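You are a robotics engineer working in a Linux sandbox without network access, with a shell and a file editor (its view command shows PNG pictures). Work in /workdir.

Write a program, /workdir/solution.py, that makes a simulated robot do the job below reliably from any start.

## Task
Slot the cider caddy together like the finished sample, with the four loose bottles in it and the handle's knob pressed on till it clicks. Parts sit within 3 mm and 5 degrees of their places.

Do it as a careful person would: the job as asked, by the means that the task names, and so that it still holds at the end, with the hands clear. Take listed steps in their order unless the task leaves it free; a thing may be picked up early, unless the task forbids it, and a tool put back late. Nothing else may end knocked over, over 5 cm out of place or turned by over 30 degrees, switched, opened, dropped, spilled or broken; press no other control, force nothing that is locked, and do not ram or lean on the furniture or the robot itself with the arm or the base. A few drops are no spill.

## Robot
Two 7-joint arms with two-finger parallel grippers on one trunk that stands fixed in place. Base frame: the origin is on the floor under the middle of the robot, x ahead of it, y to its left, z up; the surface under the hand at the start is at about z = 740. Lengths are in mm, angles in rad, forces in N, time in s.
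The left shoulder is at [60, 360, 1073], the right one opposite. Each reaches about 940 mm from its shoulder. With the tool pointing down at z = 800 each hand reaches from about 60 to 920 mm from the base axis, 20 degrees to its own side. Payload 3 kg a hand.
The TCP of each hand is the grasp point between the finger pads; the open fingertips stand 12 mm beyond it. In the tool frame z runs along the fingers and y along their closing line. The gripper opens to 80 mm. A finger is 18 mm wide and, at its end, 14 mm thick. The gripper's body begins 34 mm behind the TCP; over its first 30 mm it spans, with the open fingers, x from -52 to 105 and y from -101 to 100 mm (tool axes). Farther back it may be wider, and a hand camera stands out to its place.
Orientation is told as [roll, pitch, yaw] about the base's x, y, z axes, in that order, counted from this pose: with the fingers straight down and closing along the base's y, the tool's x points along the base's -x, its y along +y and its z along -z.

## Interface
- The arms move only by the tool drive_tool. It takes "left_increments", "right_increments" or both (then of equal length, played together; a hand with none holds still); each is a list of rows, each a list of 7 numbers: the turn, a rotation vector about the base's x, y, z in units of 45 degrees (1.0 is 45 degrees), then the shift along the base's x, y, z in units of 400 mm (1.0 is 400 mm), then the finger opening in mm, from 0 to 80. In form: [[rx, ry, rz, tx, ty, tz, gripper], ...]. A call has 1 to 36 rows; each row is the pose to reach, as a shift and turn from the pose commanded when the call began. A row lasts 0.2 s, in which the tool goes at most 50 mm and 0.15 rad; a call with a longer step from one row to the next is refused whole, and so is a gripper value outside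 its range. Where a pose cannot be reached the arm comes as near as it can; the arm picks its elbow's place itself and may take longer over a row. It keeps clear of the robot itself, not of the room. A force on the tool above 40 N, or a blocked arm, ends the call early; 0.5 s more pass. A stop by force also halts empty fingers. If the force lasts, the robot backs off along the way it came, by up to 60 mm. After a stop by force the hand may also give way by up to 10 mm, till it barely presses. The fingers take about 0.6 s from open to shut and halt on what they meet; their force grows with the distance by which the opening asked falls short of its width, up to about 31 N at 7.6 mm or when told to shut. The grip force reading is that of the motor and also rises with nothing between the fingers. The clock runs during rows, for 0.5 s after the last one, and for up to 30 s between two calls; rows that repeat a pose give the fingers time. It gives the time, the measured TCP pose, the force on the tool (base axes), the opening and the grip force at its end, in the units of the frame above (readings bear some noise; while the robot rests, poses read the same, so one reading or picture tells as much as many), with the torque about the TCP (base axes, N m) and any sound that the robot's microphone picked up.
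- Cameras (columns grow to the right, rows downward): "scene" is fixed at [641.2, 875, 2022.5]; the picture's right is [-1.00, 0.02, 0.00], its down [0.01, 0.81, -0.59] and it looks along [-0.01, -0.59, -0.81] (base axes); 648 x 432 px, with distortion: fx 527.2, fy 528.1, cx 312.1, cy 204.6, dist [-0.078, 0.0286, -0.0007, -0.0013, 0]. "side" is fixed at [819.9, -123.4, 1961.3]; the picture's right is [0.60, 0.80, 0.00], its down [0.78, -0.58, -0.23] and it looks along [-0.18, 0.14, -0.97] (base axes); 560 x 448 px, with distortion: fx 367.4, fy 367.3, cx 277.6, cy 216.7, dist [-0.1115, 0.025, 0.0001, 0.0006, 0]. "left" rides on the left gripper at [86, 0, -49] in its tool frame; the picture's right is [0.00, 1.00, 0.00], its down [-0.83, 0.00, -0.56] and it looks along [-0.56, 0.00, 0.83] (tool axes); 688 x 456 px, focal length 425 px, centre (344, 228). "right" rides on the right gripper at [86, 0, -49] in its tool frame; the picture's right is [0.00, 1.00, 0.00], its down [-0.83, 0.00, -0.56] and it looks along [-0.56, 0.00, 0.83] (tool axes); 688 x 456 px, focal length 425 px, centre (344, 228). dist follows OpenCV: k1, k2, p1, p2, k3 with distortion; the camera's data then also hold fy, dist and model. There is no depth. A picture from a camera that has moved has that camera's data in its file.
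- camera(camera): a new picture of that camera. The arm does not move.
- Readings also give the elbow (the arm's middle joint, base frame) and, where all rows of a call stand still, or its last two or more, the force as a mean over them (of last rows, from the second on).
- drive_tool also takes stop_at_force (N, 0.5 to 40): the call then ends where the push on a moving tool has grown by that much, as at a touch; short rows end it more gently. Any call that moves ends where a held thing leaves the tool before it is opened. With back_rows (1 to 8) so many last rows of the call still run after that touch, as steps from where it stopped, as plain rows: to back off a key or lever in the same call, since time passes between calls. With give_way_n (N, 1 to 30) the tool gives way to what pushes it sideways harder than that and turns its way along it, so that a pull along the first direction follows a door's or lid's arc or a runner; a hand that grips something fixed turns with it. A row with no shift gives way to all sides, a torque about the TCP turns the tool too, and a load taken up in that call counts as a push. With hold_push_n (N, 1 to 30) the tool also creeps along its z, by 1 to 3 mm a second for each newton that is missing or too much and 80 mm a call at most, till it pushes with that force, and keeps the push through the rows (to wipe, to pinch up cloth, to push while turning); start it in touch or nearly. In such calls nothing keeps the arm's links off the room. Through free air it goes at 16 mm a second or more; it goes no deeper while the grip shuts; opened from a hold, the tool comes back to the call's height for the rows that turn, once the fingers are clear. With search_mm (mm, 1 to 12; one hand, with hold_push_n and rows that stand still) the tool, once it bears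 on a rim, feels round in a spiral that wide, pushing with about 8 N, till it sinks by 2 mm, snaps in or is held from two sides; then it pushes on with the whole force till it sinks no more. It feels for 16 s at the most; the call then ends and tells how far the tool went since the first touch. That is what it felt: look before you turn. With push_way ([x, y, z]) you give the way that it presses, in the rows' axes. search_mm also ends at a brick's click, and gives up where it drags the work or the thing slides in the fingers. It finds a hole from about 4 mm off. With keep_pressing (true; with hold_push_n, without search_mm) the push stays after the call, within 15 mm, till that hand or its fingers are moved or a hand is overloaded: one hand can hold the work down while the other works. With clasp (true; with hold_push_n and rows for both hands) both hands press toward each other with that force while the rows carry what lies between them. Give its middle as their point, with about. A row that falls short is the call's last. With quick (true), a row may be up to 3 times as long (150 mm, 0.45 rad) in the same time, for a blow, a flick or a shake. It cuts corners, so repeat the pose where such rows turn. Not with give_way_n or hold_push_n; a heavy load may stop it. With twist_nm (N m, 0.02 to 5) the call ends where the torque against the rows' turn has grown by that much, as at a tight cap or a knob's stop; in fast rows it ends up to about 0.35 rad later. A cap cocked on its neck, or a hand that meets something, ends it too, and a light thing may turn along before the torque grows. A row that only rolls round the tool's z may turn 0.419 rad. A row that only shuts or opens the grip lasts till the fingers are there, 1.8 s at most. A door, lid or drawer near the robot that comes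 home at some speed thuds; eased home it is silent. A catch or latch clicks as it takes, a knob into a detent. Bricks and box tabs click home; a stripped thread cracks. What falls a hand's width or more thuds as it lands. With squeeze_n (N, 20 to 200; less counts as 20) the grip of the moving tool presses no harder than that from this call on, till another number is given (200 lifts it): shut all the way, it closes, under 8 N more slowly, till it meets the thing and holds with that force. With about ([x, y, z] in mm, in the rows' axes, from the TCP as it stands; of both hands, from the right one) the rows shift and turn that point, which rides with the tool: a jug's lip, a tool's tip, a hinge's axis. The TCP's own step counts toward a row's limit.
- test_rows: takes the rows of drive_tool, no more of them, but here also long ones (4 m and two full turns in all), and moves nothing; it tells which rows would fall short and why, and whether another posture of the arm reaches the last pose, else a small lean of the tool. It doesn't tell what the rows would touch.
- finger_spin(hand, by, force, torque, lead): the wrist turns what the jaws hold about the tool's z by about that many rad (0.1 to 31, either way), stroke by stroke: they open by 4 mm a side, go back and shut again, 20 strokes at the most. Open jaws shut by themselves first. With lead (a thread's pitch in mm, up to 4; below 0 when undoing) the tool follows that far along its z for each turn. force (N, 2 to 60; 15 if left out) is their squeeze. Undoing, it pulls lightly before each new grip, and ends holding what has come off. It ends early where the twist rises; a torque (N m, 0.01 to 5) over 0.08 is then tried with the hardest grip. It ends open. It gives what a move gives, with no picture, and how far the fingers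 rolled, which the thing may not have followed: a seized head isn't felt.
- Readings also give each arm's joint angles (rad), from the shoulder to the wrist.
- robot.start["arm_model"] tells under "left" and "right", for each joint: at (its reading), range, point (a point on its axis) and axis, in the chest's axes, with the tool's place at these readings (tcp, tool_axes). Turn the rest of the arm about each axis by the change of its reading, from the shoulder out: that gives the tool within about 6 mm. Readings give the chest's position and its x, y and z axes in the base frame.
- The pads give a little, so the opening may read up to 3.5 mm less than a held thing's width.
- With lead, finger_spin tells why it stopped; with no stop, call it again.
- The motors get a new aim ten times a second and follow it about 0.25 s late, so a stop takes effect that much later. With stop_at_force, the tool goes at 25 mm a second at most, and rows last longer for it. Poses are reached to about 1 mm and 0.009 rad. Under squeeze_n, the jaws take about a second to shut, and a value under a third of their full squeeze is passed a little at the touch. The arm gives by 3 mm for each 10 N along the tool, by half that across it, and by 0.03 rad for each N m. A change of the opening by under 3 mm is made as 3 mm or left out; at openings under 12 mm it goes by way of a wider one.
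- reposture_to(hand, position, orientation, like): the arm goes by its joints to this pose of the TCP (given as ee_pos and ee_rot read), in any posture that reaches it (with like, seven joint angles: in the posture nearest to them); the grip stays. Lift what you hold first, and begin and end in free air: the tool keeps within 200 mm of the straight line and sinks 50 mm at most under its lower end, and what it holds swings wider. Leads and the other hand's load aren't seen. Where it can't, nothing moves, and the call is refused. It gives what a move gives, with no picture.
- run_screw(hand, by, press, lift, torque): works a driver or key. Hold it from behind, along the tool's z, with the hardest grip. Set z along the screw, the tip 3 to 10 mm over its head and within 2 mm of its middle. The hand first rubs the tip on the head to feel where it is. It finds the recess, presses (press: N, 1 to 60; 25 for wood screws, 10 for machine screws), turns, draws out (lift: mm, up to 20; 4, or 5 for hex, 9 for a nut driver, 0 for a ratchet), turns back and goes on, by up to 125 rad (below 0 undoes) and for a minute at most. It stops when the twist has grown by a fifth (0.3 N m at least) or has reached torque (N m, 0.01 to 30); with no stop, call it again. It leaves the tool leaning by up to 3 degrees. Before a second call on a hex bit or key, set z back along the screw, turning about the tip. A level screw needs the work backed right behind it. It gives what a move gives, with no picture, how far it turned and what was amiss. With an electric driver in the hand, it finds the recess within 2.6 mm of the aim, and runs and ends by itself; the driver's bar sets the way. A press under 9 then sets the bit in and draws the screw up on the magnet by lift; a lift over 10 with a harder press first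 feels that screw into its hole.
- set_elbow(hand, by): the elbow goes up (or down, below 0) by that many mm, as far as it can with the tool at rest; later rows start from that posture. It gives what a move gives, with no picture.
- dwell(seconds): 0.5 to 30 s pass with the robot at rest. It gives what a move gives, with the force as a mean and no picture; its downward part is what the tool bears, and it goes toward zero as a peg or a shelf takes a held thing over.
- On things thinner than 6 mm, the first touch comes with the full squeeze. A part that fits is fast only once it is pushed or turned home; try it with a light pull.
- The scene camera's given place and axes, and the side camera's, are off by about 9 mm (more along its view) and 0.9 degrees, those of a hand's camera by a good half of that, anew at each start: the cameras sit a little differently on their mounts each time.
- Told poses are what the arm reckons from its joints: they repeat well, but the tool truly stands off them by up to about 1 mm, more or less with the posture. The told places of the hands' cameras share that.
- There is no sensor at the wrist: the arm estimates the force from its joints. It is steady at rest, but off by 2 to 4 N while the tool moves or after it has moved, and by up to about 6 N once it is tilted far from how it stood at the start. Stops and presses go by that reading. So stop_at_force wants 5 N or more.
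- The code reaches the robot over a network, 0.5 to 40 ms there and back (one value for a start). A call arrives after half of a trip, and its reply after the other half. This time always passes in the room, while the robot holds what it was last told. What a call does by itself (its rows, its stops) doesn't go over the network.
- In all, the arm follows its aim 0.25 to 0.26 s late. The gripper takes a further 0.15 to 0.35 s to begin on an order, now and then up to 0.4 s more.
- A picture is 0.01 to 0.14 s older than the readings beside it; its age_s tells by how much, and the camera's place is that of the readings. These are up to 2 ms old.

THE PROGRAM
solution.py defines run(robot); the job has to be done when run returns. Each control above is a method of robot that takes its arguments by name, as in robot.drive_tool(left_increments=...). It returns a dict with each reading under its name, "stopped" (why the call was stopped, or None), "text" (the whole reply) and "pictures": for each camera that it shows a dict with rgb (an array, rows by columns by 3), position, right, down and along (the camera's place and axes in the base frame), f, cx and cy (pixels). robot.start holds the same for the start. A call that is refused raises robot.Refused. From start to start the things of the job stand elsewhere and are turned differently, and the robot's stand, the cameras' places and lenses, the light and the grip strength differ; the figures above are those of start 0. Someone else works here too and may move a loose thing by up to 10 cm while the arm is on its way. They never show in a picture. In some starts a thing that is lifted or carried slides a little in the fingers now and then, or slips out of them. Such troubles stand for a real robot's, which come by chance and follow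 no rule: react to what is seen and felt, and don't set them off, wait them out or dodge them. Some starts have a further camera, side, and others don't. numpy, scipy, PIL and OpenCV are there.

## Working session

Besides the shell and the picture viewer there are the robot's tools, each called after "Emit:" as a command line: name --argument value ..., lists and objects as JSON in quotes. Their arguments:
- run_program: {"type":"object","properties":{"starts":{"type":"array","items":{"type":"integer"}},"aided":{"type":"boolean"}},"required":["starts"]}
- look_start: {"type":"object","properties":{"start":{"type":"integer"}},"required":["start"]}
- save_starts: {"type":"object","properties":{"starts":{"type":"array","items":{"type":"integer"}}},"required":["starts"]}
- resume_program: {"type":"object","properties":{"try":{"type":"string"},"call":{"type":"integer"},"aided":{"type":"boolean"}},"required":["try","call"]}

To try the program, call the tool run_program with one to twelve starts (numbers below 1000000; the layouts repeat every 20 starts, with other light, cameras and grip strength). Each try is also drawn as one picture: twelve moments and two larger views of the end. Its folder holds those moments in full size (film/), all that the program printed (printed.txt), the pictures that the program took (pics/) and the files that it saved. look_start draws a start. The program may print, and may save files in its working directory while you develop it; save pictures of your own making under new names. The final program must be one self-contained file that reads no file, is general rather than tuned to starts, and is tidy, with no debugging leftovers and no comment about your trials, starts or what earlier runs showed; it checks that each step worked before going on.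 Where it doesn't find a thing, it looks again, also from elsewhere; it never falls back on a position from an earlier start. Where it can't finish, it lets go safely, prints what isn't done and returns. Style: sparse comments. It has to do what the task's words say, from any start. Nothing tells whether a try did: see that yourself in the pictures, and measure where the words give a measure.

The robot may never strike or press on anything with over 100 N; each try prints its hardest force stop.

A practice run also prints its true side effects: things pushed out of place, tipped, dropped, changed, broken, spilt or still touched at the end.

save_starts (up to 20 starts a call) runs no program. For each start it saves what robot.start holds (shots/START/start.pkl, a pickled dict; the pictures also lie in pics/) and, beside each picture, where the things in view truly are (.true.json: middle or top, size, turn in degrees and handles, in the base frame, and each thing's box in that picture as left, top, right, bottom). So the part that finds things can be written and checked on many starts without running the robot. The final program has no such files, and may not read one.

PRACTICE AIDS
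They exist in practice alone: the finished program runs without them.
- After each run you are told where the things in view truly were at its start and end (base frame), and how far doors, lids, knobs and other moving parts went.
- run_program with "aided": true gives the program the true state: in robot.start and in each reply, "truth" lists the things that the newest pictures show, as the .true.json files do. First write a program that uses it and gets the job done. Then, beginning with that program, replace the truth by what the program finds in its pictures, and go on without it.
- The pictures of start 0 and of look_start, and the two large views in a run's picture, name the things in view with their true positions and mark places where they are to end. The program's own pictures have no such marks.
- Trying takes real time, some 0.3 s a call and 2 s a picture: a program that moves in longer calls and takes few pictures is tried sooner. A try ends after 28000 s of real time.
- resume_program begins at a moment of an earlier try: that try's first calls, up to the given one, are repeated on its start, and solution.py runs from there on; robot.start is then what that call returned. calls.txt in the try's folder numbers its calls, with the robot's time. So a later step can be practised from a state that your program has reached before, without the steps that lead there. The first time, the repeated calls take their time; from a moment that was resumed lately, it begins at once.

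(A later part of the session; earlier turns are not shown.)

```bash
cd /workdir && cat src/e_arm.py src/f_bench.py
```

```text
# ---------------------------------------------------------------- arms

class Trouble(Exception):
    """A step did not go as planned."""


class NoWay(Trouble):
    """An arm cannot get there; nothing has moved."""


def hand_pose(p, yaw=0.0, pitch=0.0, pad=0.0):
    """Fingers down at p, turned by yaw and then tipped so that they point ahead by pitch."""
    return at(*p, yaw) @ spin(Y, -pitch) @ pose(R=DOWN) @ at(z=-pad)


def viewpoint(target, yaw, elevation, distance):
    T = hand_pose((0, 0, 0), yaw, 55.8 - elevation)
    return shifted(T, np.asarray(target) - apply(T @ LENS, Z * distance))


def yaw_of(T):
    """The turn about the vertical, apart from any lean."""
    R = T[:3, :3] @ DOWN
    return np.degrees(np.arctan2(R[1, 0] - R[0, 1], R[0, 0] + R[1, 1]))


def between(a, b, limit=40.0):
    """The gap between two things, looked at no farther than limit."""
    if norm(a.middle - b.middle) - a.shape.radius - b.shape.radius > limit:
        return limit
    for one, other in ((a, b), (b, a)):
        points = apply(inv(other.T) @ one.T, one.shape.hull)
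        points = points[np.all((points > other.shape.low - limit) & (points < other.shape.high + limit), 1)]
        if len(points):
            limit = min(limit, other.shape.distance(points).min())
        if limit <= 0:
            break
    return limit


class Chain:
    """An arm's kinematics."""

    def __init__(self, model, chest, sign):
        self.sign = sign
        self.zero, self.range = np.array(model["at"]), np.array(model["range"])
        self.points, self.axes = apply(chest, model["point"]), unit(np.array(model["axis"]) @ chest[:3, :3].T)
        self.tool = chest @ pose(model["tcp"], np.array(model["tool_axes"]).T)
        self.shoulder = self.points[0]
        self.K = np.array([np.cross(np.eye(3), axis) for axis in self.axes])

    def forward(self, q):
        R, t = np.tile(np.eye(3), (len(q), 1, 1)), np.zeros((len(q), 3))
        points, axes = [], []
        for K, point, axis, angle in zip(self.K, self.points, self.axes, (q - self.zero).T):
            points.append(R @ point + t)
            axes.append(R @ axis)
            R = R @ (np.eye(3) + np.sin(angle)[:, None, None] * K + (1 - np.cos(angle))[:, None, None] * (K @ K))
            t = points[-1] - R @ point
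        return R @ self.tool[:3, :3], R @ self.tool[:3, 3] + t, np.stack(points, 1), np.stack(axes, 1)

    def bearing(self, T):
        wrist = apply(T, -207 * Z) - self.shoulder
        return np.degrees(np.arctan2(wrist[1], wrist[0]))

    def twist(self, T):
        """The hand's yaw, counted so that it stays within the last joint's range."""
        middle = self.bearing(T) - 45 * self.sign
        return middle + wrap(yaw_of(T) - middle)

    def solve(self, poses):
        """Elbow-up joint angles for each pose, and how awkward they are (inf: out of reach)."""
        poses = np.array(poses)
        q = np.array([[-self.sign * rad(self.bearing(T)), 0.3, 0, 1.8, 0, 1.0, self.sign * rad(self.twist(T) - self.bearing(T))]
                      for T in poses])
        for _ in range(25):
            R, p, points, axes = self.forward(q)
            error = np.c_[(poses[:, :3, 3] - p) / 300, Rotation.from_matrix(poses[:, :3, :3] @ R.transpose(0, 2, 1)).as_rotvec()]
            J = np.concatenate([np.cross(axes, p[:, None] - points) / 300, axes], 2)
            H = J @ J.transpose(0, 2, 1) + np.diag([1, 1, 3, 1, 1, 1, 1]) * 1e-3
            b = J @ error[..., None]
            b[:, 2, 0] -= 2e-3 * q[:, 2]
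            step = np.linalg.solve(H, b)[..., 0]
            q += step * np.minimum(1, 0.5 / np.maximum(np.abs(step).max(1, keepdims=True), 1e-9))
            q[:, 3] = np.maximum(q[:, 3], 0.6)
        spare = np.minimum(q - self.range[:, 0], self.range[:, 1] - q).min(1)
        awkward = 2 * ramp(spare, 0.7, 0.1) + 2 * ramp(q[:, 3], 1.3, 0.8) + 2 * ramp(q[:, 5], 0.45, 0) + ramp(np.abs(q[:, 4]), 1.2, 2.4)
        return q, np.where((norm(error, axis=1) < 0.01) & (spare > 0.1) & (q[:, 3] > 0.78), awkward, np.inf)

    def links(self, q):
        """Centres of balls that cover the forearm and the wrist."""
        R, p, points, _ = self.forward(np.atleast_2d(q))
        forearm = [points[:, 3] + (points[:, 4] - points[:, 3]) * s for s in np.linspace(0, 1, 6)]
        return np.stack(forearm + [p - 215 * R[:, :, 2]], 1)


class Arm:
    LINK = 72.0

    def __init__(self, robot, side, things):
        self.robot, self.side, self.things = robot, side, things
        self.sign = 1 if side == "left" else -1
        start = robot.start
        self.chain = Chain(start["arm_model"][side], pose(start["chest position"], np.array(start["chest axes"]).T), self.sign)
        self.mount, self.other = Mount(), None
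        self.held = self.hold = self.grasp = None
        self.opening = 80.0
        self.read(start)
        self.aim = self.T
        self.home = hand_pose((360, 530 * self.sign, 1130))

    def read(self, reply):
        if self.side + "_ee_pos" in reply:
            self.T = pose(reply[self.side + "_ee_pos"], Rotation.from_euler("xyz", reply[self.side + "_ee_rot"]).as_matrix() @ DOWN)
            self.force, self.width = np.array(reply[self.side + "_force"]), reply[self.side + "_width"]
            self.q = np.array(reply[self.side + "_joint angles"])
            if self.held:
                self.held.T = self.T @ self.hold

    def call(self, control, **arguments):
        try:
            reply = getattr(self.robot, control)(**arguments)
        except self.robot.Refused as refusal:
            raise Trouble(f"the robot refused a move: {refusal}")
        self.read(reply)
        self.other.read(reply)
        return reply

    def rows(self, poses):
        rows, last = [], np.zeros(3)
        for T in poses:
            v = turn_of(T[:3, :3] @ self.aim[:3, :3].T)
            last = min(v, v - 2 * np.pi * unit(v), key=lambda w: norm(w - last))
            rows.append([*(last / (np.pi / 4)).tolist(), *((T - self.aim)[:3, 3] / 400).tolist(), float(self.opening)])
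        return rows

    def drive(self, poses, **options):
        """Plays poses as rows; returns the last reply."""
        while True:
            count = next((k for k, T in enumerate(poses[:36]) if gap(self.aim, T)[1] > 150), 36)
            reply = self.call("drive_tool", **{self.side + "_increments": self.rows(poses[:count])}, **options)
            self.aim, poses = trued(poses[:count][-1]), poses[count:]
            if reply["stopped"] or gap(self.aim, self.T)[0] > 12:
                self.aim, poses = self.T, []
            if not poses:
                return reply

    def line(self, A, B, mm, degrees):
        """Poses from A to B; the hand turns the way that its last joint allows."""
        yaws = [self.chain.twist(T) for T in (A, B)]
        if abs(wrap(yaws[1] - yaws[0])) < 20:
            yaws[1] = yaws[0] + wrap(yaws[1] - yaws[0])
        a, b = (pose(T[:3, 3], turn(-Z * rad(yaw)) @ T[:3, :3]) for T, yaw in zip((A, B), yaws))
        count = int(max(gap(a, b)[0] / mm, (gap(a, b)[1] + abs(yaws[1] - yaws[0])) / degrees)) + 1
        shares = np.arange(1, count + 1) / count
        steps = [blend(a, b, s) for s in shares]
        return [pose(T[:3, 3], turn(Z * rad(np.interp(s, (0, 1), yaws))) @ T[:3, :3]) for T, s in zip(steps, shares)]

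    def paced(self, waypoints, speed):
        """Rows through the waypoints at speed (mm a row), easing in and out of each."""
        picks = []
        for A, B in zip((self.aim, *waypoints), waypoints):
            fine, k, stride = self.line(A, B, speed / 8, min(speed / 5, 8.0) / 8), -1, 0
            while k < len(fine) - 1:
                stride = max(1, min(8, stride + 2, (len(fine) - k) // 2))
                k += stride
                picks.append(fine[k])
        return picks

    def move(self, *waypoints, speed=36.0, opening=None):
        self.opening = self.opening if opening is None else opening
        reply = self.drive(self.paced(waypoints, speed))
        off = gap(self.T, waypoints[-1])
        if reply["stopped"] or off[0] > 4 or off[1] > 2:
            self.aim = self.T
            raise Trouble(f"the {self.side} arm was stopped: {reply['stopped'] or 'out of reach'}")
        self.aim = blend(self.aim, self.T, 0.25)

    def settle(self, T):
        self.move(T, speed=12)
        for _ in range(2):
            shift, degrees = gap(self.T, T)
            if shift < 0.5 and degrees < 0.3:
                break
            self.drive([pose(self.aim[:3, 3] + (T - self.T)[:3, 3], T[:3, :3] @ self.T[:3, :3].T @ self.aim[:3, :3])])

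    def feel(self, by, force=6.0, speed=4.0):
        """Goes straight on till something pushes back; returns whether it did."""
        count = int(norm(by) / speed) + 1
        return bool(self.drive([shifted(self.aim, by * k / count) for k in range(1, count + 1)], stop_at_force=force)["stopped"])

    def grip(self, opening):
        self.opening = opening
        self.drive([self.aim] * 2)

    def take(self, thing, hold, grasp):
        self.held, self.hold, self.grasp = thing, trued(hold), grasp
        thing.T = self.T @ hold

    def release(self):
        self.held = None
        self.grip(self.grasp.release)

    def snap(self):
        picture = self.robot.camera(camera=self.side)["pictures"][self.side]
        return View(picture, self.T, self.mount, fingers(BLIND, self.T, self.width) + self.other.body()[:3])

    def body(self, T=None, width=None, load=None):
        """The hand, and what it holds (load: shape and its pose in the tool frame), as things."""
        T, width = self.T if T is None else T, self.width if width is None else width
        if load is None and self.held:
            load = self.held.shape, self.hold
        return [Thing(PALM, T)] + fingers(FINGER, T, width) + ([Thing(load[0], T @ load[1])] if load else [])

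    def room(self, T, things, width=None, load=None, q=None, limit=30.0):
        """The least gap between the arm at T and the things or the table."""
        for part in self.body(T, width, load):
            if part.shape in (PALM, FINGER):
                limit = min(limit, apply(part.T, part.shape.hull)[:, 2].min() - TABLE)
            for thing in things:
                limit = between(part, thing, limit)
                if limit <= 0:
                    return limit
        if q is not None:
            balls = self.chain.links(q)[0]
            limit = min([limit, balls[:, 2].min() - TABLE - self.LINK] + [thing.distance(balls).min() - self.LINK for thing in things])
        return limit

    def apart(self, T, q, width=None, load=None, their=None):
        """The least gap between the arm at T and the other arm, as it stands or at their (pose, joint angles)."""
        their_T, their_q = their or (self.other.T, self.other.q)
        mine, theirs = self.body(T, width, load), self.other.body(their_T)
        my_balls, their_balls = self.chain.links(q)[0], self.other.chain.links(their_q)[0]
        gaps = [norm(my_balls[:, None] - their_balls, axis=2).min() - 2 * self.LINK]
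        gaps += [part.distance(balls).min() - self.LINK for parts, balls in ((mine, their_balls), (theirs, my_balls)) for part in parts]
        return min(gaps + [between(a, b, 60) for a in mine for b in theirs])

    def obstacles(self, but=()):
        return [t for t in self.things if t not in (self.held, self.other.held, *but)]

    def reaches(self, poses):
        """Asks the robot whether the arm can follow these poses from where it stands."""
        picks = np.unique(np.linspace(0, len(poses) - 1, 30).round().astype(int))
        try:
            reply = self.robot.test_rows(**{self.side + "_increments": self.rows([poses[k] for k in picks])})
        except self.robot.Refused:
            return True
        return "fall short" not in reply["text"]

    def stepping_stones(self, goal):
        """Poses by way of which the hand may get from where it is to the goal."""
        stones, heights = [], (900, 950, 1000, 1060, 1120, 1190)
        for end in (self.T, goal):
            inward = unit((self.chain.shoulder - end[:3, 3]) * [1, 1, 0])
            for T in (end, end @ at(z=-70)):
                stones += [T] + [shifted(T, Z * (z - T[2, 3])) for z in heights if z > T[2, 3] + 20]
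            stones += [hand_pose(end[:3, 3] * [1, 1, 0] + inward * by + Z * z, self.chain.twist(end)) for by in (0, 120) for z in heights[2::2]]
        for share, x, z in itertools.product((0.25, 0.75), (420, 600), heights[3::2]):
            y, yaw = (1 - share) * np.array([self.T[1, 3], self.chain.twist(self.T)]) + share * np.array([goal[1, 3], self.chain.twist(goal)])
            stones.append(hand_pose((x, y, z), yaw))
        return [T for T in stones if T is not self.T and T is not goal]

    def route(self, goal, width, narrow):
        """Waypoints to the goal; narrow (mm) is how far from its ends the way may stay as tight as they are."""
        things = self.obstacles()
        nodes = [self.T, goal] + self.stepping_stones(goal)
        q, awkward = self.chain.solve(nodes)
        ends = [(T, self.room(T, things, width, q=joints), self.apart(T, joints, width)) for T, joints in zip(nodes[:2], q)]

        def clear(T, joints):
            extra = [0.11 * max(0, np.dot(gap(T, end), (1, 2.5)) - narrow) - 2 for end, _, _ in ends]
            room, apart = (min(wish, *(end[k] + e for end, e in zip(ends, extra))) for k, wish in ((1, 22), (2, 45)))
            return self.room(T, things, width, q=joints, limit=room + 1) >= room and self.apart(T, joints, width) >= apart

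        def passable(A, B):
            path = self.line(A, B, 18, 7)
            q, awkward = self.chain.solve(path)
            return np.isfinite(awkward[2 * (A is self.T):]).all() and all(clear(path[k], q[k]) for k in np.argsort([T[2, 3] for T in path]))

        if not np.isfinite(awkward[1]):
            return None
        nodes = nodes[:2] + [T for T, joints, a in zip(nodes[2:], q[2:], awkward[2:]) if np.isfinite(a) and clear(T, joints)]
        points, yaws = np.array([T[:3, 3] for T in nodes]), np.array([self.chain.twist(T) for T in nodes])
        leans = np.array([turn(-Z * rad(yaw)) @ T[:3, 2] for T, yaw in zip(nodes, yaws)])
        lowest = np.array([min(apply(part.T, part.shape.hull)[:, 2].min() for part in self.body(T, width)) for T in nodes])
        ways = points[:, None] - points
        cost = (60 + norm(ways, axis=2) + np.abs(yaws[:, None] - yaws) + 250 * norm(leans[:, None] - leans, axis=2)
                + 4 * norm(ways[..., :2], axis=2) * (np.minimum(lowest[:, None], lowest) < TABLE + 145))
        checked, refusals = set(), 0
        for _ in range(120):
            previous, chain = dijkstra(cost, indices=0, return_predecessors=True)[1], [1]
            while chain[0] > 0:
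                chain.insert(0, previous[chain[0]])
            if chain[0] < 0:
                break
            legs = list(zip(chain, chain[1:]))
            for leg in legs:
                if leg not in checked and not passable(nodes[leg[0]], nodes[leg[1]]):
                    cost[leg] = np.inf
                    break
                checked.add(leg)
            else:
                if self.reaches([T for i, j in legs for T in self.line(nodes[i], nodes[j], 18, 7)]):
                    return [nodes[k] for k in chain[1:]]
                cost[max(legs, key=lambda leg: cost[leg])] = np.inf
                refusals += 1
                if refusals > 5:
                    break

    def travel(self, goal, opening=None):
        """Goes to a pose in free air by a clear way."""
        width = self.width if self.held or opening is None else max(self.width, opening)
        for narrow in (0, 110):
            route = self.route(goal, width, narrow)
            if route:
                return self.move(*route, speed=30 if self.held else 44, opening=opening)
            self.call("set_elbow", hand=self.side, by=150)
            self.aim = self.T
        raise NoWay(f"no clear way for the {self.side} arm")

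    def park(self):
        if gap(self.T, self.home)[0] > 10:
            self.travel(self.home)
        if abs(self.q[2]) > 0.5 or abs(self.q[4]) > 0.8:
            self.call("reposture_to", hand=self.side, position=self.home[:3, 3].tolist(), orientation=[0.0, 0.0, 0.0],
                      like=self.chain.solve([self.home])[0][0].tolist())
            self.aim = self.T


# ---------------------------------------------------------------- the table and what stands on it

ASSEMBLED = (
    [(FLOOR, at())] + [(END, at(s * END_X, 0, 0, 90)) for s in (1, -1)] + [(RAIL, at(0, s * RAIL_Y, RAIL_Z)) for s in (1, -1)]
    + [(LOWER, at(z=BOARD_TOP)), (UPPER, at(z=BOARD_TOP, yaw=90))] + [(PEG, at(s * PEG_X, 0, 3, 90)) for s in (1, -1)]
    + [(BOTTLE, at(s * CELL, t * CELL, BOARD_TOP)) for s in (1, -1) for t in (1, -1)]
    + [(HANDLE, at(END_X + 22, 0, HOLE_Z) @ spin(Y, -90)), (KNOB, at(-END_X - 6.1, 0, HOLE_Z) @ spin(Y, -90))])
STOPS = [((560, 450), 0, 75, 480), ((660, 430), 60, 58, 500), ((820, 470), 0, 55, 520), ((760, 430), -70, 62, 500),
         ((900, 220), -25, 62, 470), ((820, 60), -15, 55, 520), ((560, 60), 0, 75, 480), ((620, 0), -90, 55, 500),
         ((500, 250), -165, 66, 480)]
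MORE_STOPS = [((520, 480), 110, 65, 470), ((640, 560), 30, 70, 470), ((880, 420), 15, 70, 430), ((760, 250), 0, 80, 450),
              ((540, 250), -60, 70, 460)]
FIXED = spread(0.01, 0.01)
SLACK = spread(0.5, 0.05)


def racked(divider):
    return [(RACK, at()), (divider, at(0, -55, 8)), (RAIL, at(z=8)), (END, at(0, 55, 8))]


def merit(quality, things):
    """The share of these things' outlines that was found; thin evidence counts for less."""
    return sum(quality[t][0] * quality[t][1] for t in things) / (sum(quality[t][1] for t in things) + 12)


class Bench:
    def __init__(self, robot):
        self.things = []
        self.arms = self.left, self.right = Arm(robot, "left", self.things), Arm(robot, "right", self.things)
        self.left.other, self.right.other = self.right, self.left
        self.sample, self.outline = [], None

    def loose(self, shape):
        return [t for t in self.things if t.shape is shape and t not in self.sample]

    def tour(self, stops):
        views = []
        for arm in self.arms:
            arm.other.park()
            for (x, y), yaw, elevation, distance in stops:
                try:
                    arm.travel(viewpoint((x, y * arm.sign, TABLE), yaw * arm.sign, elevation, distance), 80)
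                except NoWay:
                    continue
                views.append(arm.snap())
            arm.park()
        return views

    def best_match(self, templates, views, area=ROOM, count=3, but=()):
        """Searches for the templates; returns (merit, things) of the likeliest place."""
        known = [t for t in self.things if t not in but]
        places = [(score, template, T) for template in templates for score, T in search(template, views, known, area, count)]
        places.sort(key=lambda place: -place[0])
        best = 0.0, 0.0, []
        for score, template, T in places[:count]:
            if score < places[0][0] - 0.2:
                break
            for yaw in (0, 90) if template.parts[0][0] is PEG else (0,):
                things = [Thing(shape, T @ at(yaw=yaw) @ local) for shape, local in template.parts]
                seen = [t for t in things if len(things) < 5 or t.shape in (END, RAIL)]
                quality = fit({t: template.play for t in seen}, views, known + things, (12, 7, 4, 2), [(things, T, RESTING)])
                if not any(a.shape is b.shape and norm(a.middle - b.middle) < 20 for a in things for b in known):
                    best = max(best, (merit(quality, seen) + score, merit(quality, seen), things), key=lambda b: b[0])
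        return best[1:]

    def calibrate(self, views, reaches):
        things = [t for shape in (FLOOR, END, RAIL, HOLDER) for t in self.loose(shape)]
        free = {t: RESTING if t.shape in (FLOOR, HOLDER) else spread(3, 2, 0.5) for t in things}
        return fit(free, views, self.things, reaches, mounts=[arm.mount for arm in self.arms], slack={v: SLACK for v in views})

    def survey(self):
        """Finds every part, and learns from them how the two cameras sit."""
        for arm in self.arms:
            arm.move(shifted(arm.T, Z * max(0, 1100 - arm.T[2, 3])))
        views = self.tour(STOPS)
        spare = [MORE_STOPS]
        places = search(Template([(FLOOR, at())], lowest=20), views, [])
        self.things += [Thing(FLOOR, T) for _, T in places[:1]]
        if not self.things or merit(self.calibrate(views, (18, 12, 8, 5, 3, 2)), self.things) < 0.5:
            raise Trouble("the caddy's floor was not found")
        self.sample = self.best_match([Template(ASSEMBLED, lowest=40)], views)[1]
        self.things += self.sample
        wanted = [("rack", [Template(racked(divider), 360, 16, spread(1, 1.5, 0.3))]) for divider in (LOWER, UPPER)]
        wanted += [("peg holder", [Template([(HOLDER, at())], lowest=12)]),
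                   ("handle", [Template([(REST, at()), (HANDLE, at(93.5, 0, 24) @ spin(Y, -90))], 360, 18, spread(2, 1, 2))])]
        wanted += [(shape.name, [standing(shape)]) for shape in (BOTTLE,) * 4 + (PEG, PEG, KNOB)]
        for name, templates in wanted:
            share, things = self.best_match(templates, views)
            if share < 0.4 and spare:
                views += self.tour(spare.pop())
                share, things = self.best_match(templates, views)
            if share < 0.3:
                raise Trouble(f"a {name} was not found")
            self.things += things
        self.sort_dividers(views)
        self.outline = table_outline(views, self.things)
        for arm in self.arms:
            close = []
            for _ in range(3):
                close.append(self.glance(arm, self.loose(FLOOR), 230, unlike=close))
            views += close
            arm.park()
        self.calibrate(views, (4, 2, 2))

    def sort_dividers(self, views):
        """Tells the two dividers apart by where their slots open."""
        pair = self.loose(LOWER) + self.loose(UPPER)
        shares = []
        for divider in pair:
            trials = [Thing(shape, divider.T) for shape in (LOWER, UPPER)]
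            others = [t for t in self.things if t is not divider]
            lower, upper = (fit({t: spread(1, 1)}, views, others, (2,))[t][0] for t in trials)
            shares.append(lower - upper)
        for divider, shape in zip(pair if shares[0] > shares[1] else pair[::-1], (LOWER, UPPER)):
            divider.shape = shape

    def outlooks(self, arm, focus, distance, facing=None, unlike=(), keep_off=()):
        """Tool poses from which this arm's camera shows the things in focus well, the best first."""
        points = np.concatenate([apply(t.T, t.shape.hull[::max(1, len(t.shape.hull) // 24)]) for t in focus])
        target = (points.min(0) + points.max(0)) / 2
        poses = [viewpoint(target, yaw, elevation, distance * farther)
                 for yaw in range(-180, 180, 20) for elevation in (32, 46, 60, 76) for farther in (1, 1.3, 1.7)]
        q, cost = arm.chain.solve(poses)
        for k, T in enumerate(poses):
            eye = T @ LENS
            cost[k] += 1.5 * (norm(eye[:3, 3] - target) / distance - 1) + gap(arm.T, T)[0] / 1000 + abs(arm.chain.twist(T) - arm.chain.twist(arm.T)) / 300
            cost[k] += sum(4 * ramp(eye[:3, 2] @ view.T[:3, 2], 0.4, 1) for view in unlike)
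            cost[k] += 0 if facing is None else 2.5 * (1 - abs(eye[:3, 2] @ facing))
        things = [t for t in self.things if t is not arm.held]
        others = [t for t in things if t not in focus] + arm.other.body()[:3]
        good = []
        for k in np.argsort(cost)[:np.isfinite(cost).sum()]:
            if len(good) > 2 and cost[k] > sorted(good)[2][0]:
                break
            eye = Eye(poses[k], arm.mount, fingers(BLIND, poses[k], 80))
            seen = np.mean(eye.inside(eye.project(points), 10) & (eye.first(points, others + eye.hands, 3) < 0))
            if len(good) > 2 and cost[k] + 6 * (1 - seen) > sorted(good)[2][0]:
                continue
            if (seen > 0.3 and arm.room(poses[k], things, 80, q=q[k], limit=36) > 35 and arm.apart(poses[k], q[k], 80) > 50
                    and all(arm.apart(poses[k], q[k], 80, their=state) > 50 for state in keep_off)):
                good.append((cost[k] + 6 * (1 - seen), k))
        return [poses[k] for _, k in sorted(good)]

    def approach(self, arm, focus, distance, **wishes):
        for T in self.outlooks(arm, focus, distance, **wishes):
            try:
                return arm.travel(T, 80)
            except NoWay:
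                continue
        raise NoWay(f"the {arm.side} camera cannot get a view of the {focus[0].name}")

    def glance(self, arm, focus, distance, **wishes):
        self.approach(arm, focus, distance, **wishes)
        return arm.snap()
```

```bash
cd /workdir && cat src/g_plan.py src/h_job.py src/z_note.py
```

```text
# ---------------------------------------------------------------- planning

class Grasp:
    """A pose of the tool in a part's frame, with the part's width between the pads."""

    def __init__(self, point, yaw, pitch, width, cost):
        self.T, self.width, self.cost = hand_pose(point, yaw, pitch, PAD), width, cost
        self.opening, self.release = min(width + 22, 80), min(width + 12, 80)


def fan(points, pitches, width, yaw=0, easy=0, cost=0.0):
    return [Grasp(point, yaw, sign * pitch, width, cost + abs(pitch - easy) / 50)
            for point in points for pitch in pitches for sign in ((1, -1) if pitch else (1,))]


DIVIDER_GRASPS = fan([(21, 0, 49), (-21, 0, 49)], (0, 15, 30), 8) + fan([(42, 0, 49), (-42, 0, 49)], (15, 30, 42), 8, cost=0.3)
GRASPS = {
    FLOOR: fan([(81, 0, 21), (-81, 0, 21)], (0, 15), 44),
    END: fan([(0, 0, 194)], (0, 15, 30), 12),
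    RAIL: fan([(19, 0, 44), (-19, 0, 44)], (0, 8, 20), 8),
    LOWER: DIVIDER_GRASPS,
    UPPER: DIVIDER_GRASPS,
    PEG: (fan([(0, 0, 42)], (0, 20, 40), 26, 90) + fan([(0, 5, 44), (0, -5, 44)], (37, 40, 43), 26, 90)
          + fan([(0, 0, 42)], (0, 20, 40), 20, cost=0.3)),
    BOTTLE: fan([(0, 0, 122)], (0, 15, 25, 35), 28),
    KNOB: fan([(0, 0, 13)], (0,), 28) + fan([(0, 0, 15)], (20, 35), 28),
    HANDLE: fan([(0, 0, 3.2)], (90,), 28, easy=90),
}


def twins(shape):
    """The turns that leave a part looking the same."""
    return [at(yaw=yaw) for yaw in range(0, 360, 15 if shape.round else 180)]


def backed(T, by):
    return T @ at(z=-by)


class Plan:
    def __init__(self, cost, arm, grasp, taken, put):
        self.cost, self.arm, self.grasp, self.taken, self.put = cost, arm, grasp, taken, put


class Ground:
    """Level distances to whatever reaches up to a point's height."""
    CELL, LOW, LEVELS = 4.0, np.array([100, -900]), np.array([0, 18, 30, 42, 52, 70, 110, 150, 220])

    def __init__(self, things):
        patches = [patch for t in things for patch in np.split(apply(t.T, t.shape.corners), t.shape.cuts)]
        height = np.full((450, 330), -99, np.float32)
        for patch in sorted(patches, key=lambda patch: patch[:, 2].max()):
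            cv2.fillPoly(height, [np.round((patch[:, :2] - self.LOW) / self.CELL).astype(np.int32)], patch[:, 2].max() - TABLE)
        self.fields = np.array([cv2.distanceTransform((height < level - 6).astype(np.uint8), cv2.DIST_L2, 5) for level in self.LEVELS])

    def clearance(self, points):
        i, j = np.moveaxis(np.clip((points[..., :2] - self.LOW) / self.CELL + 0.5, 0, [329, 449]).astype(int), -1, 0)
        return self.fields[np.maximum(np.searchsorted(self.LEVELS, points[..., 2] - TABLE, "right") - 1, 0), j, i] * self.CELL


def sheet(x, y, z):
    return np.stack(np.meshgrid(np.linspace(-x, x, int(x / 6)), np.linspace(-y, y, int(y / 6)), [z]), -1).reshape(-1, 3)


def peg_lanes():
    hand = apply(at(PEG_X + 5, 0, 46) @ hand_pose((0, 0, 0), 180, 40, PAD), PALM.hull[::3])
    hand = hand[hand[:, 2] < 150]
    return np.r_[hand, hand * [-1, 1, 1]]


# The room that the work needs about the floor, before and after the ends have left their racks.
EARLY_ROOM = np.r_[sheet(138, 90, 0), sheet(112, 112, 110)]
LATE_ROOM = np.r_[peg_lanes(), sheet(100, 172, 120)]


class Planner(Bench):
    def stance(self, arm, poses, things, width, least=2.0):
        """What it costs to have the hand at these poses, for nearness to the things and for awkward joints."""
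        q, awkward = arm.chain.solve(poses)
        if not np.isfinite(awkward).all():
            return np.inf
        room = 14.0
        for T, joints in zip(poses, q):
            room = arm.room(T, things, width, NOTHING, joints, room)
            if room < least:
                return np.inf
        return awkward.max() + 3 * ramp(room, 14, 2) ** 2

    def cheapest(self, arm, grasp, T, shape, judge, limit):
        """The twin of a part at T that suits a grasp best, and its cost."""
        options = twins(shape)
        tools = [T @ twin @ grasp.T for twin in options]
        lean = np.array([np.degrees(np.arccos(np.clip(-tool[2, 2], -1, 1))) for tool in tools])
        bias = np.array([abs(tool[2, 1]) * 6 + abs(arm.chain.twist(tool) - arm.chain.bearing(tool)) / 300 for tool in tools])
        bounds = np.where(lean < 100, arm.chain.solve(tools)[1] + bias, np.inf)
        best = limit, None
        for k in np.argsort(bounds):
            if bounds[k] < best[0]:
                cost = judge(tools[k]) + bias[k]
                if cost < best[0]:
                    best = cost, options[k]
        return best

    def taking(self, arm, grasp, thing, things, limit=np.inf):
        def judge(tool):
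            if arm.room(tool, [thing], grasp.opening, NOTHING, limit=3) < 2:
                return np.inf
            return self.stance(arm, [tool, backed(tool, 35), backed(tool, 75), shifted(tool, 40 * Z)], things, grasp.opening)
        return self.cheapest(arm, grasp, thing.T, thing.shape, judge, limit)

    def putting(self, arm, grasp, shape, goal, way, things, limit=np.inf):
        def judge(tool):
            poses = [tool, backed(tool, 35), backed(tool, 75)] + [shifted(tool, step * share) for step in way for share in (0.5, 1)]
            return self.stance(arm, poses, things, grasp.release)
        return self.cheapest(arm, grasp, goal, shape, judge, limit)

    def plan(self, thing, goal, way, ignored=(), in_hand=False):
        """The best way for one arm to take a thing and put it at the goal, coming in by the offsets in way."""
        things = [t for t in self.things if t is not thing and t not in ignored]
        best = Plan(np.inf, None, None, None, None)
        for grasp in sorted(GRASPS[thing.shape], key=lambda grasp: grasp.cost):
            for arm in self.arms:
                cost = grasp.cost + (abs(thing.p[1] - 150 * arm.sign) + abs(goal[1, 3] - 150 * arm.sign)) / 600
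                put_cost, put = self.putting(arm, grasp, thing.shape, goal, way, things, best.cost - cost)
                if put is not None:
                    take_cost, taken = (0, at()) if in_hand else self.taking(arm, grasp, thing, things, best.cost - cost - put_cost)
                    if taken is not None:
                        best = Plan(cost + put_cost + take_cost, arm, grasp, taken, put)
        return best

    def inset(self, points):
        """How far points lie inside the table's edge."""
        sides = unit(np.roll(self.outline, -1, 0) - self.outline)
        inward = sides[:, ::-1] * [-1, 1]
        inward *= np.sign(np.sum((self.outline.mean(0) - self.outline) * inward, 1))[:, None]
        return (points[..., :2] @ inward.T - np.sum(self.outline * inward, 1)).min(-1)

    def small(self):
        return [t for shape in (PEG, KNOB, BOTTLE) for t in self.loose(shape)]

    def in_the_way(self, thing, site):
        return thing.distance(apply(site, np.r_[EARLY_ROOM + 8 * Z, LATE_ROOM])).min() < 14

    def sites(self, floor):
        """Places for the floor that leave room for the work, the best first; its x points to the left."""
        fixed = [t for t in self.things if t is not floor and t not in self.small()]
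        early, late = Ground(fixed), Ground([t for t in fixed if t in self.sample or t.shape not in (END, LOWER, UPPER)])
        present = at(*floor.p[:2], TABLE, 90 + wrap(heading(floor.T) - 90, 180))
        sites = np.array([present] + [at(x, y, TABLE, yaw) for x in range(480, 720, 12) for y in range(-180, 181, 12) for yaw in range(50, 131, 10)])

        def placed(points, chosen):
            return points @ chosen[:, :3, :3].transpose(0, 2, 1) + chosen[:, None, :3, 3]

        room = np.concatenate([np.min([early.clearance(placed(EARLY_ROOM, part)).min(1), late.clearance(placed(LATE_ROOM, part)).min(1),
                                       self.inset(placed(sheet(138, 90, 0)[[0, 22, -23, -1]], part)).min(1)], 0)
                               for part in np.array_split(sites, 20)])
        cost = np.array([(abs(heading(T) - 90) / 30) ** 2 + ((T[0, 3] - 570) / 110) ** 2 + (T[1, 3] / 130) ** 2 for T in sites])
        cost += 5 * ramp(room, 40, 0) ** 2 + np.where(room < 6, 100, 0)
        cost[0] -= 0.6
        order = np.argsort(cost)[:120]
        for k in order:
            cost[k] += 0.7 * sum(self.in_the_way(t, sites[k]) for t in self.small())
        return [sites[k] for k in sorted(order, key=lambda k: cost[k])]

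    def spots(self, thing, keep_clear, onward=None):
        """Free poses on the table, the best first; with onward (a plan), ones from which its hand can take the thing."""
        ground = Ground([t for t in self.things if t is not thing] + keep_clear)
        grid = np.stack(np.meshgrid(np.arange(420, 860, 12), np.arange(-560, 561, 12), [TABLE]), -1).reshape(-1, 3)
        room = np.minimum(ground.clearance(grid), self.inset(grid) + 10) - norm(thing.shape.hull[:, :2], axis=1).max()
        grid, room = grid[room > 22], room[room > 22]
        cost = 3 * ramp(room, 100, 22) ** 2 + norm(grid - thing.p, axis=1) / 300
        cost += 2 * ramp(np.minimum(*(norm(grid - arm.chain.shoulder, axis=1) for arm in self.arms)), 700, 900)
        options = [(cost, heading(thing.T))]
        if onward:
            options = []
            for yaw in range(0, 360, 20):
                tool = at(yaw=yaw) @ onward.grasp.T
                hand = apply(tool, PALM.hull[::4])
                wrists = grid + apply(tool, -207 * Z) - onward.arm.chain.shoulder
                twist = wrap(yaw_of(tool) - np.degrees(np.arctan2(wrists[:, 1], wrists[:, 0])) + 45 * onward.arm.sign)
                clear = ground.clearance(grid[:, None] + hand[hand[:, 2] < 215]).min(1)
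                options.append((cost + 4 * ramp(clear, 30, 0) ** 2 + 4 * ramp(np.abs(twist), 90, 160)
                                + 4 * ramp(norm(wrists, axis=1), 620, 780) + 4 * ramp(norm(wrists, axis=1), 400, 280), yaw))
        costs = np.array([cost for cost, _ in options])
        for _ in range(16):
            k, j = np.unravel_index(np.argmin(costs), costs.shape)
            yield at(*grid[j], options[k][1])
            costs += 3 * ramp(norm(grid - grid[j], axis=1), 70, 20)


NOTHING = ()
WORK = Shape("work", [block(GREY, (-140, 140), (-95, 95), (0, 10)), block(GREY, (-250, 250), (-30, 30), (0, 10))], 20)


# ---------------------------------------------------------------- the job

class Lost(Trouble):
    """A thing is not where it was thought to be."""

    def __init__(self, thing):
        super().__init__(f"the {thing.name} is not where it was")
        self.thing = thing


class Seat:
    """A place in the caddy, in the floor's frame; a part comes in by the offsets in way."""

    def __init__(self, shape, T, way, anchors=()):
        self.shape, self.T, self.way, self.anchors = shape, T, np.array(way, float), anchors
        self.thing = None


def make_seats():
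    seats = {}
    for shape, T in ASSEMBLED[1:]:
        side = np.sign(T[0, 3])
        way = {LOWER: [(0, 0, 22), (0, 0, 8)], UPPER: [(0, 0, 80), (0, 0, 66)], END: [(64 * side, 0, 20), (56 * side, 0, 6)],
               PEG: [(18 * side, 0, 42), (0, 0, 31)], RAIL: [(0, 14 * np.sign(T[1, 3]), 74), (0, 0, 56)], BOTTLE: [(0, 0, 96), (0, 0, 80)],
               HANDLE: [(195, 0, 0), (180, 0, 0), (37, 0, 0)], KNOB: [(-40, 0, 0), (-24, 0, 0)]}[shape]
        seats.setdefault(shape, []).append(Seat(shape, T, way))
    for shape, anchor in ((UPPER, LOWER), (RAIL, END), (HANDLE, END), (KNOB, HANDLE)):
        for seat in seats[shape]:
            seat.anchors = seats[anchor]
    return [seat for shape in (LOWER, UPPER, END, PEG, RAIL, BOTTLE, HANDLE, KNOB) for seat in seats[shape]]


def nearest_twin(shape, T, like):
    """The same pose of a part, labelled so that it is turned as little as possible from like."""
    D = inv(T) @ like
    yaw = np.degrees(np.arctan2(D[1, 0] - D[0, 1], D[0, 0] + D[1, 1]))
    return T @ at(yaw=yaw if shape.round else 180 * round(yaw / 180))


def swing(a, b):
    """The least turn that takes the direction a to b."""
    axis = np.cross(unit(a), unit(b))
    return turn(unit(axis) * np.arctan2(norm(axis), unit(a) @ unit(b)))


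ON_TABLE = spread(8, 0.6, 0.5, 5)
IN_HAND = np.r_[5, 0.4, 5, rad([0.7, 5, 0.7])]
UP = np.array([[0, 0, 25.0]])


class Job(Planner):
    def __init__(self, robot):
        super().__init__(robot)
        self.seats, self.floor, self.site = make_seats(), None, None

    def caddy(self):
        return [self.floor] + [seat.thing for seat in self.seats if seat.thing]

    def loose(self, shape):
        return [t for t in super().loose(shape) if all(t is not seat.thing for seat in self.seats)]

    def goal(self, seat):
        """Where a part has to go, given how the parts that take it stand."""
        T = self.floor.T @ seat.T
        anchors = [a for a in seat.anchors if a.thing]
        if len(anchors) == 1:
            return anchors[0].thing.T @ inv(anchors[0].T) @ seat.T
        if len(anchors) == 2:
            joints = [np.r_[a.T[0, 3], seat.T[1, 3], seat.T[2, 3] + 40 * (seat.shape is RAIL)] for a in anchors]
            planned = apply(self.floor.T, joints)
            found = np.array([apply(a.thing.T @ inv(a.T), joint) for a, joint in zip(anchors, joints)])
            R = swing(planned[0] - planned[1], found[0] - found[1])
            k = slice(0, 1) if seat.shape is HANDLE else slice(0, 2)
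            return pose(found[k].mean(0) + R @ (T[:3, 3] - planned[k].mean(0)), R @ T[:3, :3])
        return T

    def way(self, seat):
        return seat.way @ (self.goal(seat) @ inv(seat.T))[:3, :3].T

    def park(self, *arms):
        for arm in arms:
            try:
                arm.park()
            except NoWay:
                arm.other.park()
                arm.park()

    def spot_check(self, thing, views):
        """Refits a resting thing; it is lost if it does not show there."""
        before = thing.T
        for reaches in ((8, 5, 3, 2), (30, 20, 12, 7, 4, 2)):
            quality = fit({thing: FIXED}, views, self.things, reaches, [([thing], pose(thing.middle), ON_TABLE)])
            note("spot", thing.name, quality[thing], step_between(before, thing.T))
            if merit(quality, [thing]) > (0.35 if thing.shape is BOTTLE else 0.5):
                return gap(before, thing.T)
            thing.T = before
        raise Lost(thing)

    def take_hold(self, arm, thing, grasp):
        """Looks from above the thing, goes down and shuts the fingers on it."""
        arm.travel(backed(thing.T @ grasp.T, 75), grasp.opening)
        for back in (75, 40):
            arm.move(backed(thing.T @ grasp.T, back), speed=16)
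            shift, degrees = self.spot_check(thing, [arm.snap()])
            if shift > 12 or degrees > 12:
                raise Trouble(f"the {thing.name} had moved")
        tool = thing.T @ grasp.T
        arm.settle(backed(tool, 24))
        if arm.feel((tool - arm.T)[:3, 3], 7):
            raise Lost(thing)
        arm.grip(0)
        note("grip", thing.name, arm.width, step_between(tool, arm.T))
        if not -4.5 < arm.width - grasp.width < 1.5:
            raise Lost(thing)
        pad = inv(arm.T) @ tool @ at(z=PAD)
        squared = pose(pad[:3, 3] * [1, 0, 1], swing(pad[:3, 1], Y) @ pad[:3, :3])
        arm.take(thing, squared @ at(z=-PAD) @ inv(grasp.T), grasp)

    def pick(self, thing, plan):
        arm = plan.arm
        self.park(arm.other)
        thing.T = thing.T @ plan.taken
        self.take_hold(arm, thing, plan.grasp)
        arm.move(shifted(arm.T, 40 * Z), speed=10)

    def watch(self, arm, views, extra=None):
        """Refits the caddy and what the arm holds, trusting this arm's own camera for where they are."""
        members = self.caddy() if self.floor is not arm.held else []
        if members:
            level = at(*self.floor.p[:2], TABLE, heading(self.floor.T)) @ inv(self.floor.T)
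            for thing in members:
                thing.T = level @ thing.T
        free = {t: FIXED if t is self.floor else spread(0.8, 0.5, 0.3) for t in members if t.shape is not BOTTLE}
        free.update(extra or {})
        slack = {v: spread(0.25, 0.04) if v.mount is arm.mount else spread(1.2, 0.2) for v in views}
        groups = [(members, self.floor.T, spread(5, 0.15, 0.6, 2))]
        if arm.held:
            free[arm.held] = FIXED
            groups.append(([arm.held], arm.T @ at(z=PAD), IN_HAND))
        before = {t: t.T for t in [*members, *free]}
        for reaches in ((8, 5, 3, 2), (28, 18, 11, 7, 4, 2)):
            for thing, T in before.items():
                thing.T = T
            quality = fit(free, views, self.things, reaches, groups, slack=slack)
            frame = [t for t in members if t in free]
            note("watch", *[f"{t.name} {quality[t][0]:.2f}/{quality[t][1]} {np.round(step_between(before[t], t.T) * [1, 1, 1, 57, 57, 57], 1)}" for t in [self.floor, arm.held, *(extra or ())] if t])
            if (not members or merit(quality, frame) > 0.5) and (not arm.held or merit(quality, [arm.held]) > 0.4):
                if arm.held:
                    arm.hold = inv(arm.T) @ arm.held.T
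                return quality
        for thing, T in before.items():
            thing.T = T
        raise Trouble("the pictures do not show the work as expected")

    def let_go(self, arm):
        arm.release()
        arm.move(backed(arm.T, 30), speed=8)
        arm.move(backed(arm.T, 45), speed=20)

    def set_down(self, arm, goal):
        """Stands what the arm holds on the table."""
        thing = arm.held
        arm.travel(shifted(goal @ inv(arm.hold), 25 * Z))
        arm.settle(shifted(goal @ inv(arm.hold), 8 * Z))
        arm.feel(-18 * Z, 6, 1.5)
        self.let_go(arm)
        thing.T = at(*thing.p[:2], TABLE, heading(thing.T))
        self.spot_check(thing, [arm.snap()])

    def shift(self, thing, onward=None):
        """Moves a thing out of the way of the work or, with onward (a plan), to where that plan's hand can take it."""
        others = [t for t in self.things if t is not thing]
        for spot in self.spots(thing, [] if onward else [Thing(WORK, self.site)], onward):
            if onward and self.taking(onward.arm, onward.grasp, Thing(thing.shape, spot), others)[0] > 3.5:
                continue
            plan = self.plan(thing, spot, UP)
            if plan.arm:
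                note("shift", thing.name, spot[:3, 3], heading(spot), plan.arm.side, plan.cost)
                self.pick(thing, plan)
                return self.set_down(plan.arm, spot @ plan.put)
        raise Trouble(f"no way to move the {thing.name}")

    def lay_floor(self):
        floor = self.floor = self.loose(FLOOR)[0]
        for site in self.sites(floor)[:40:2]:
            stays = gap(nearest_twin(FLOOR, floor.T, site), site)[0] < 3 and abs(wrap(heading(floor.T) - heading(site), 180)) < 2
            crowd = [t for t in self.small() if self.in_the_way(t, site)]
            if stays or self.plan(floor, site, UP, crowd).arm:
                break
        else:
            raise Trouble("no room to build the caddy")
        self.site = site
        note("site", site[:3, 3], heading(site), stays, [t.name for t in crowd])
        for thing in crowd:
            self.shift(thing)
        if not stays:
            plan = self.plan(floor, site, UP)
            if not plan.arm:
                raise Trouble("no way to move the floor")
            self.pick(floor, plan)
            self.set_down(plan.arm, site @ plan.put)
        floor.T = nearest_twin(FLOOR, floor.T, site)

    def tool_for(self, arm, seat, twin, step):
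        return shifted(self.goal(seat) @ twin, step) @ inv(arm.hold)

    def line_up(self, arm, seat, twin, station):
        """Brings the held part to a station on its way in, by what both cameras show."""
        for _ in range(3):
            self.watch(arm, [arm.snap(), arm.other.snap()])
            tool = self.tool_for(arm, seat, twin, self.way(seat)[station])
            shift, degrees = gap(arm.held.T, tool @ arm.hold)
            arm.settle(tool)
            if shift < 2 and degrees < 1:
                return

    def send_watcher(self, arm, seat, twin):
        tools = [self.tool_for(arm, seat, twin, step) for step in (*self.way(seat), 0 * Z)]
        tools.append(backed(tools[-1], 75))
        focus = [arm.held, Thing(seat.shape, self.goal(seat))]
        try:
            self.approach(arm.other, focus, 190 + 0.8 * seat.shape.radius, facing=arm.T[:3, 1],
                          keep_off=list(zip(tools, arm.chain.solve(tools)[0])))
        except NoWay:
            note("no watcher")

    def insert(self, arm, seat, twin):
        """Takes the held part in from its first station; returns how far short of home it stopped."""
        for station in range(len(seat.way)):
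            if station and arm.feel((self.tool_for(arm, seat, twin, self.way(seat)[station]) - arm.T)[:3, 3], 7):
                break
            self.line_up(arm, seat, twin, station)
        else:
            home = (self.tool_for(arm, seat, twin, 0 * Z) - arm.T)[:3, 3]
            if seat.shape is END:
                arm.feel(-11 * Z, 6, 1.0)
                note("touch", arm.held.p, arm.force)
                arm.settle(shifted(self.tool_for(arm, seat, twin, self.way(seat)[1]), Z * (arm.T - self.tool_for(arm, seat, twin, self.way(seat)[1]))[2, 3] + 0.2 * Z))
                home = (self.tool_for(arm, seat, twin, 0 * Z) - arm.T)[:3, 3] * [1, 1, 0]
            stopped = arm.feel(home + 0.6 * unit(home), 7, 2.5)
            note("pushed", stopped, arm.force, step_between(self.goal(seat) @ twin, arm.held.T))
        return (arm.held.p - self.goal(seat)[:3, 3]) @ unit(self.way(seat)[-1])

    def error(self, seat):
        """How far a part is from its place in the caddy: mm and degrees."""
        place = self.floor.T @ seat.T
        T = nearest_twin(seat.shape, seat.thing.T, place)
        return norm(apply(T, seat.shape.middle) - apply(place, seat.shape.middle)), gap(T, place)[1]

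    def fill(self, seat):
        target = self.goal(seat), self.way(seat)
        for _ in range(2):
            plan, thing = min(((self.plan(t, *target), t) for t in self.loose(seat.shape)), key=lambda choice: choice[0].cost)
            if plan.cost < 9:
                break
            thing = min(self.loose(seat.shape), key=lambda t: norm(t.p - target[0][:3, 3]))
            onward = self.plan(thing, *target, in_hand=True)
            if not onward.arm:
                raise Trouble(f"no room to put the {thing.name} in")
            self.shift(thing, onward)
        else:
            raise Trouble(f"no way to bring the {thing.name} to its place")
        arm = plan.arm
        note("fill", thing.name, arm.side, round(plan.cost, 1), plan.grasp.T[:3, 3], plan.grasp.T[:3, 2])
        self.pick(thing, plan)
        arm.travel(self.tool_for(arm, seat, plan.put, self.way(seat)[0]))
        self.send_watcher(arm, seat, plan.put)
        short = self.insert(arm, seat, plan.put)
        if short > 3:
            raise Trouble(f"the {thing.name} did not go home")
        self.let_go(arm)
        seat.thing = thing
        thing.T = nearest_twin(seat.shape, thing.T, self.goal(seat))
        self.watch(arm, [arm.snap(), arm.other.snap()], {thing: spread(4, 3, 3)})
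        note("placed", thing.name, self.error(seat), step_between(self.floor.T @ seat.T, thing.T) * [1, 1, 1, 57, 57, 57])
        self.park(arm.other)


def note(*words):
    with np.printoptions(precision=2, suppress=True):
        print(*[np.array(w, float) if isinstance(w, tuple) else w for w in words], flush=True, file=NOTE_FILE[0])


NOTE_FILE = [None]
```

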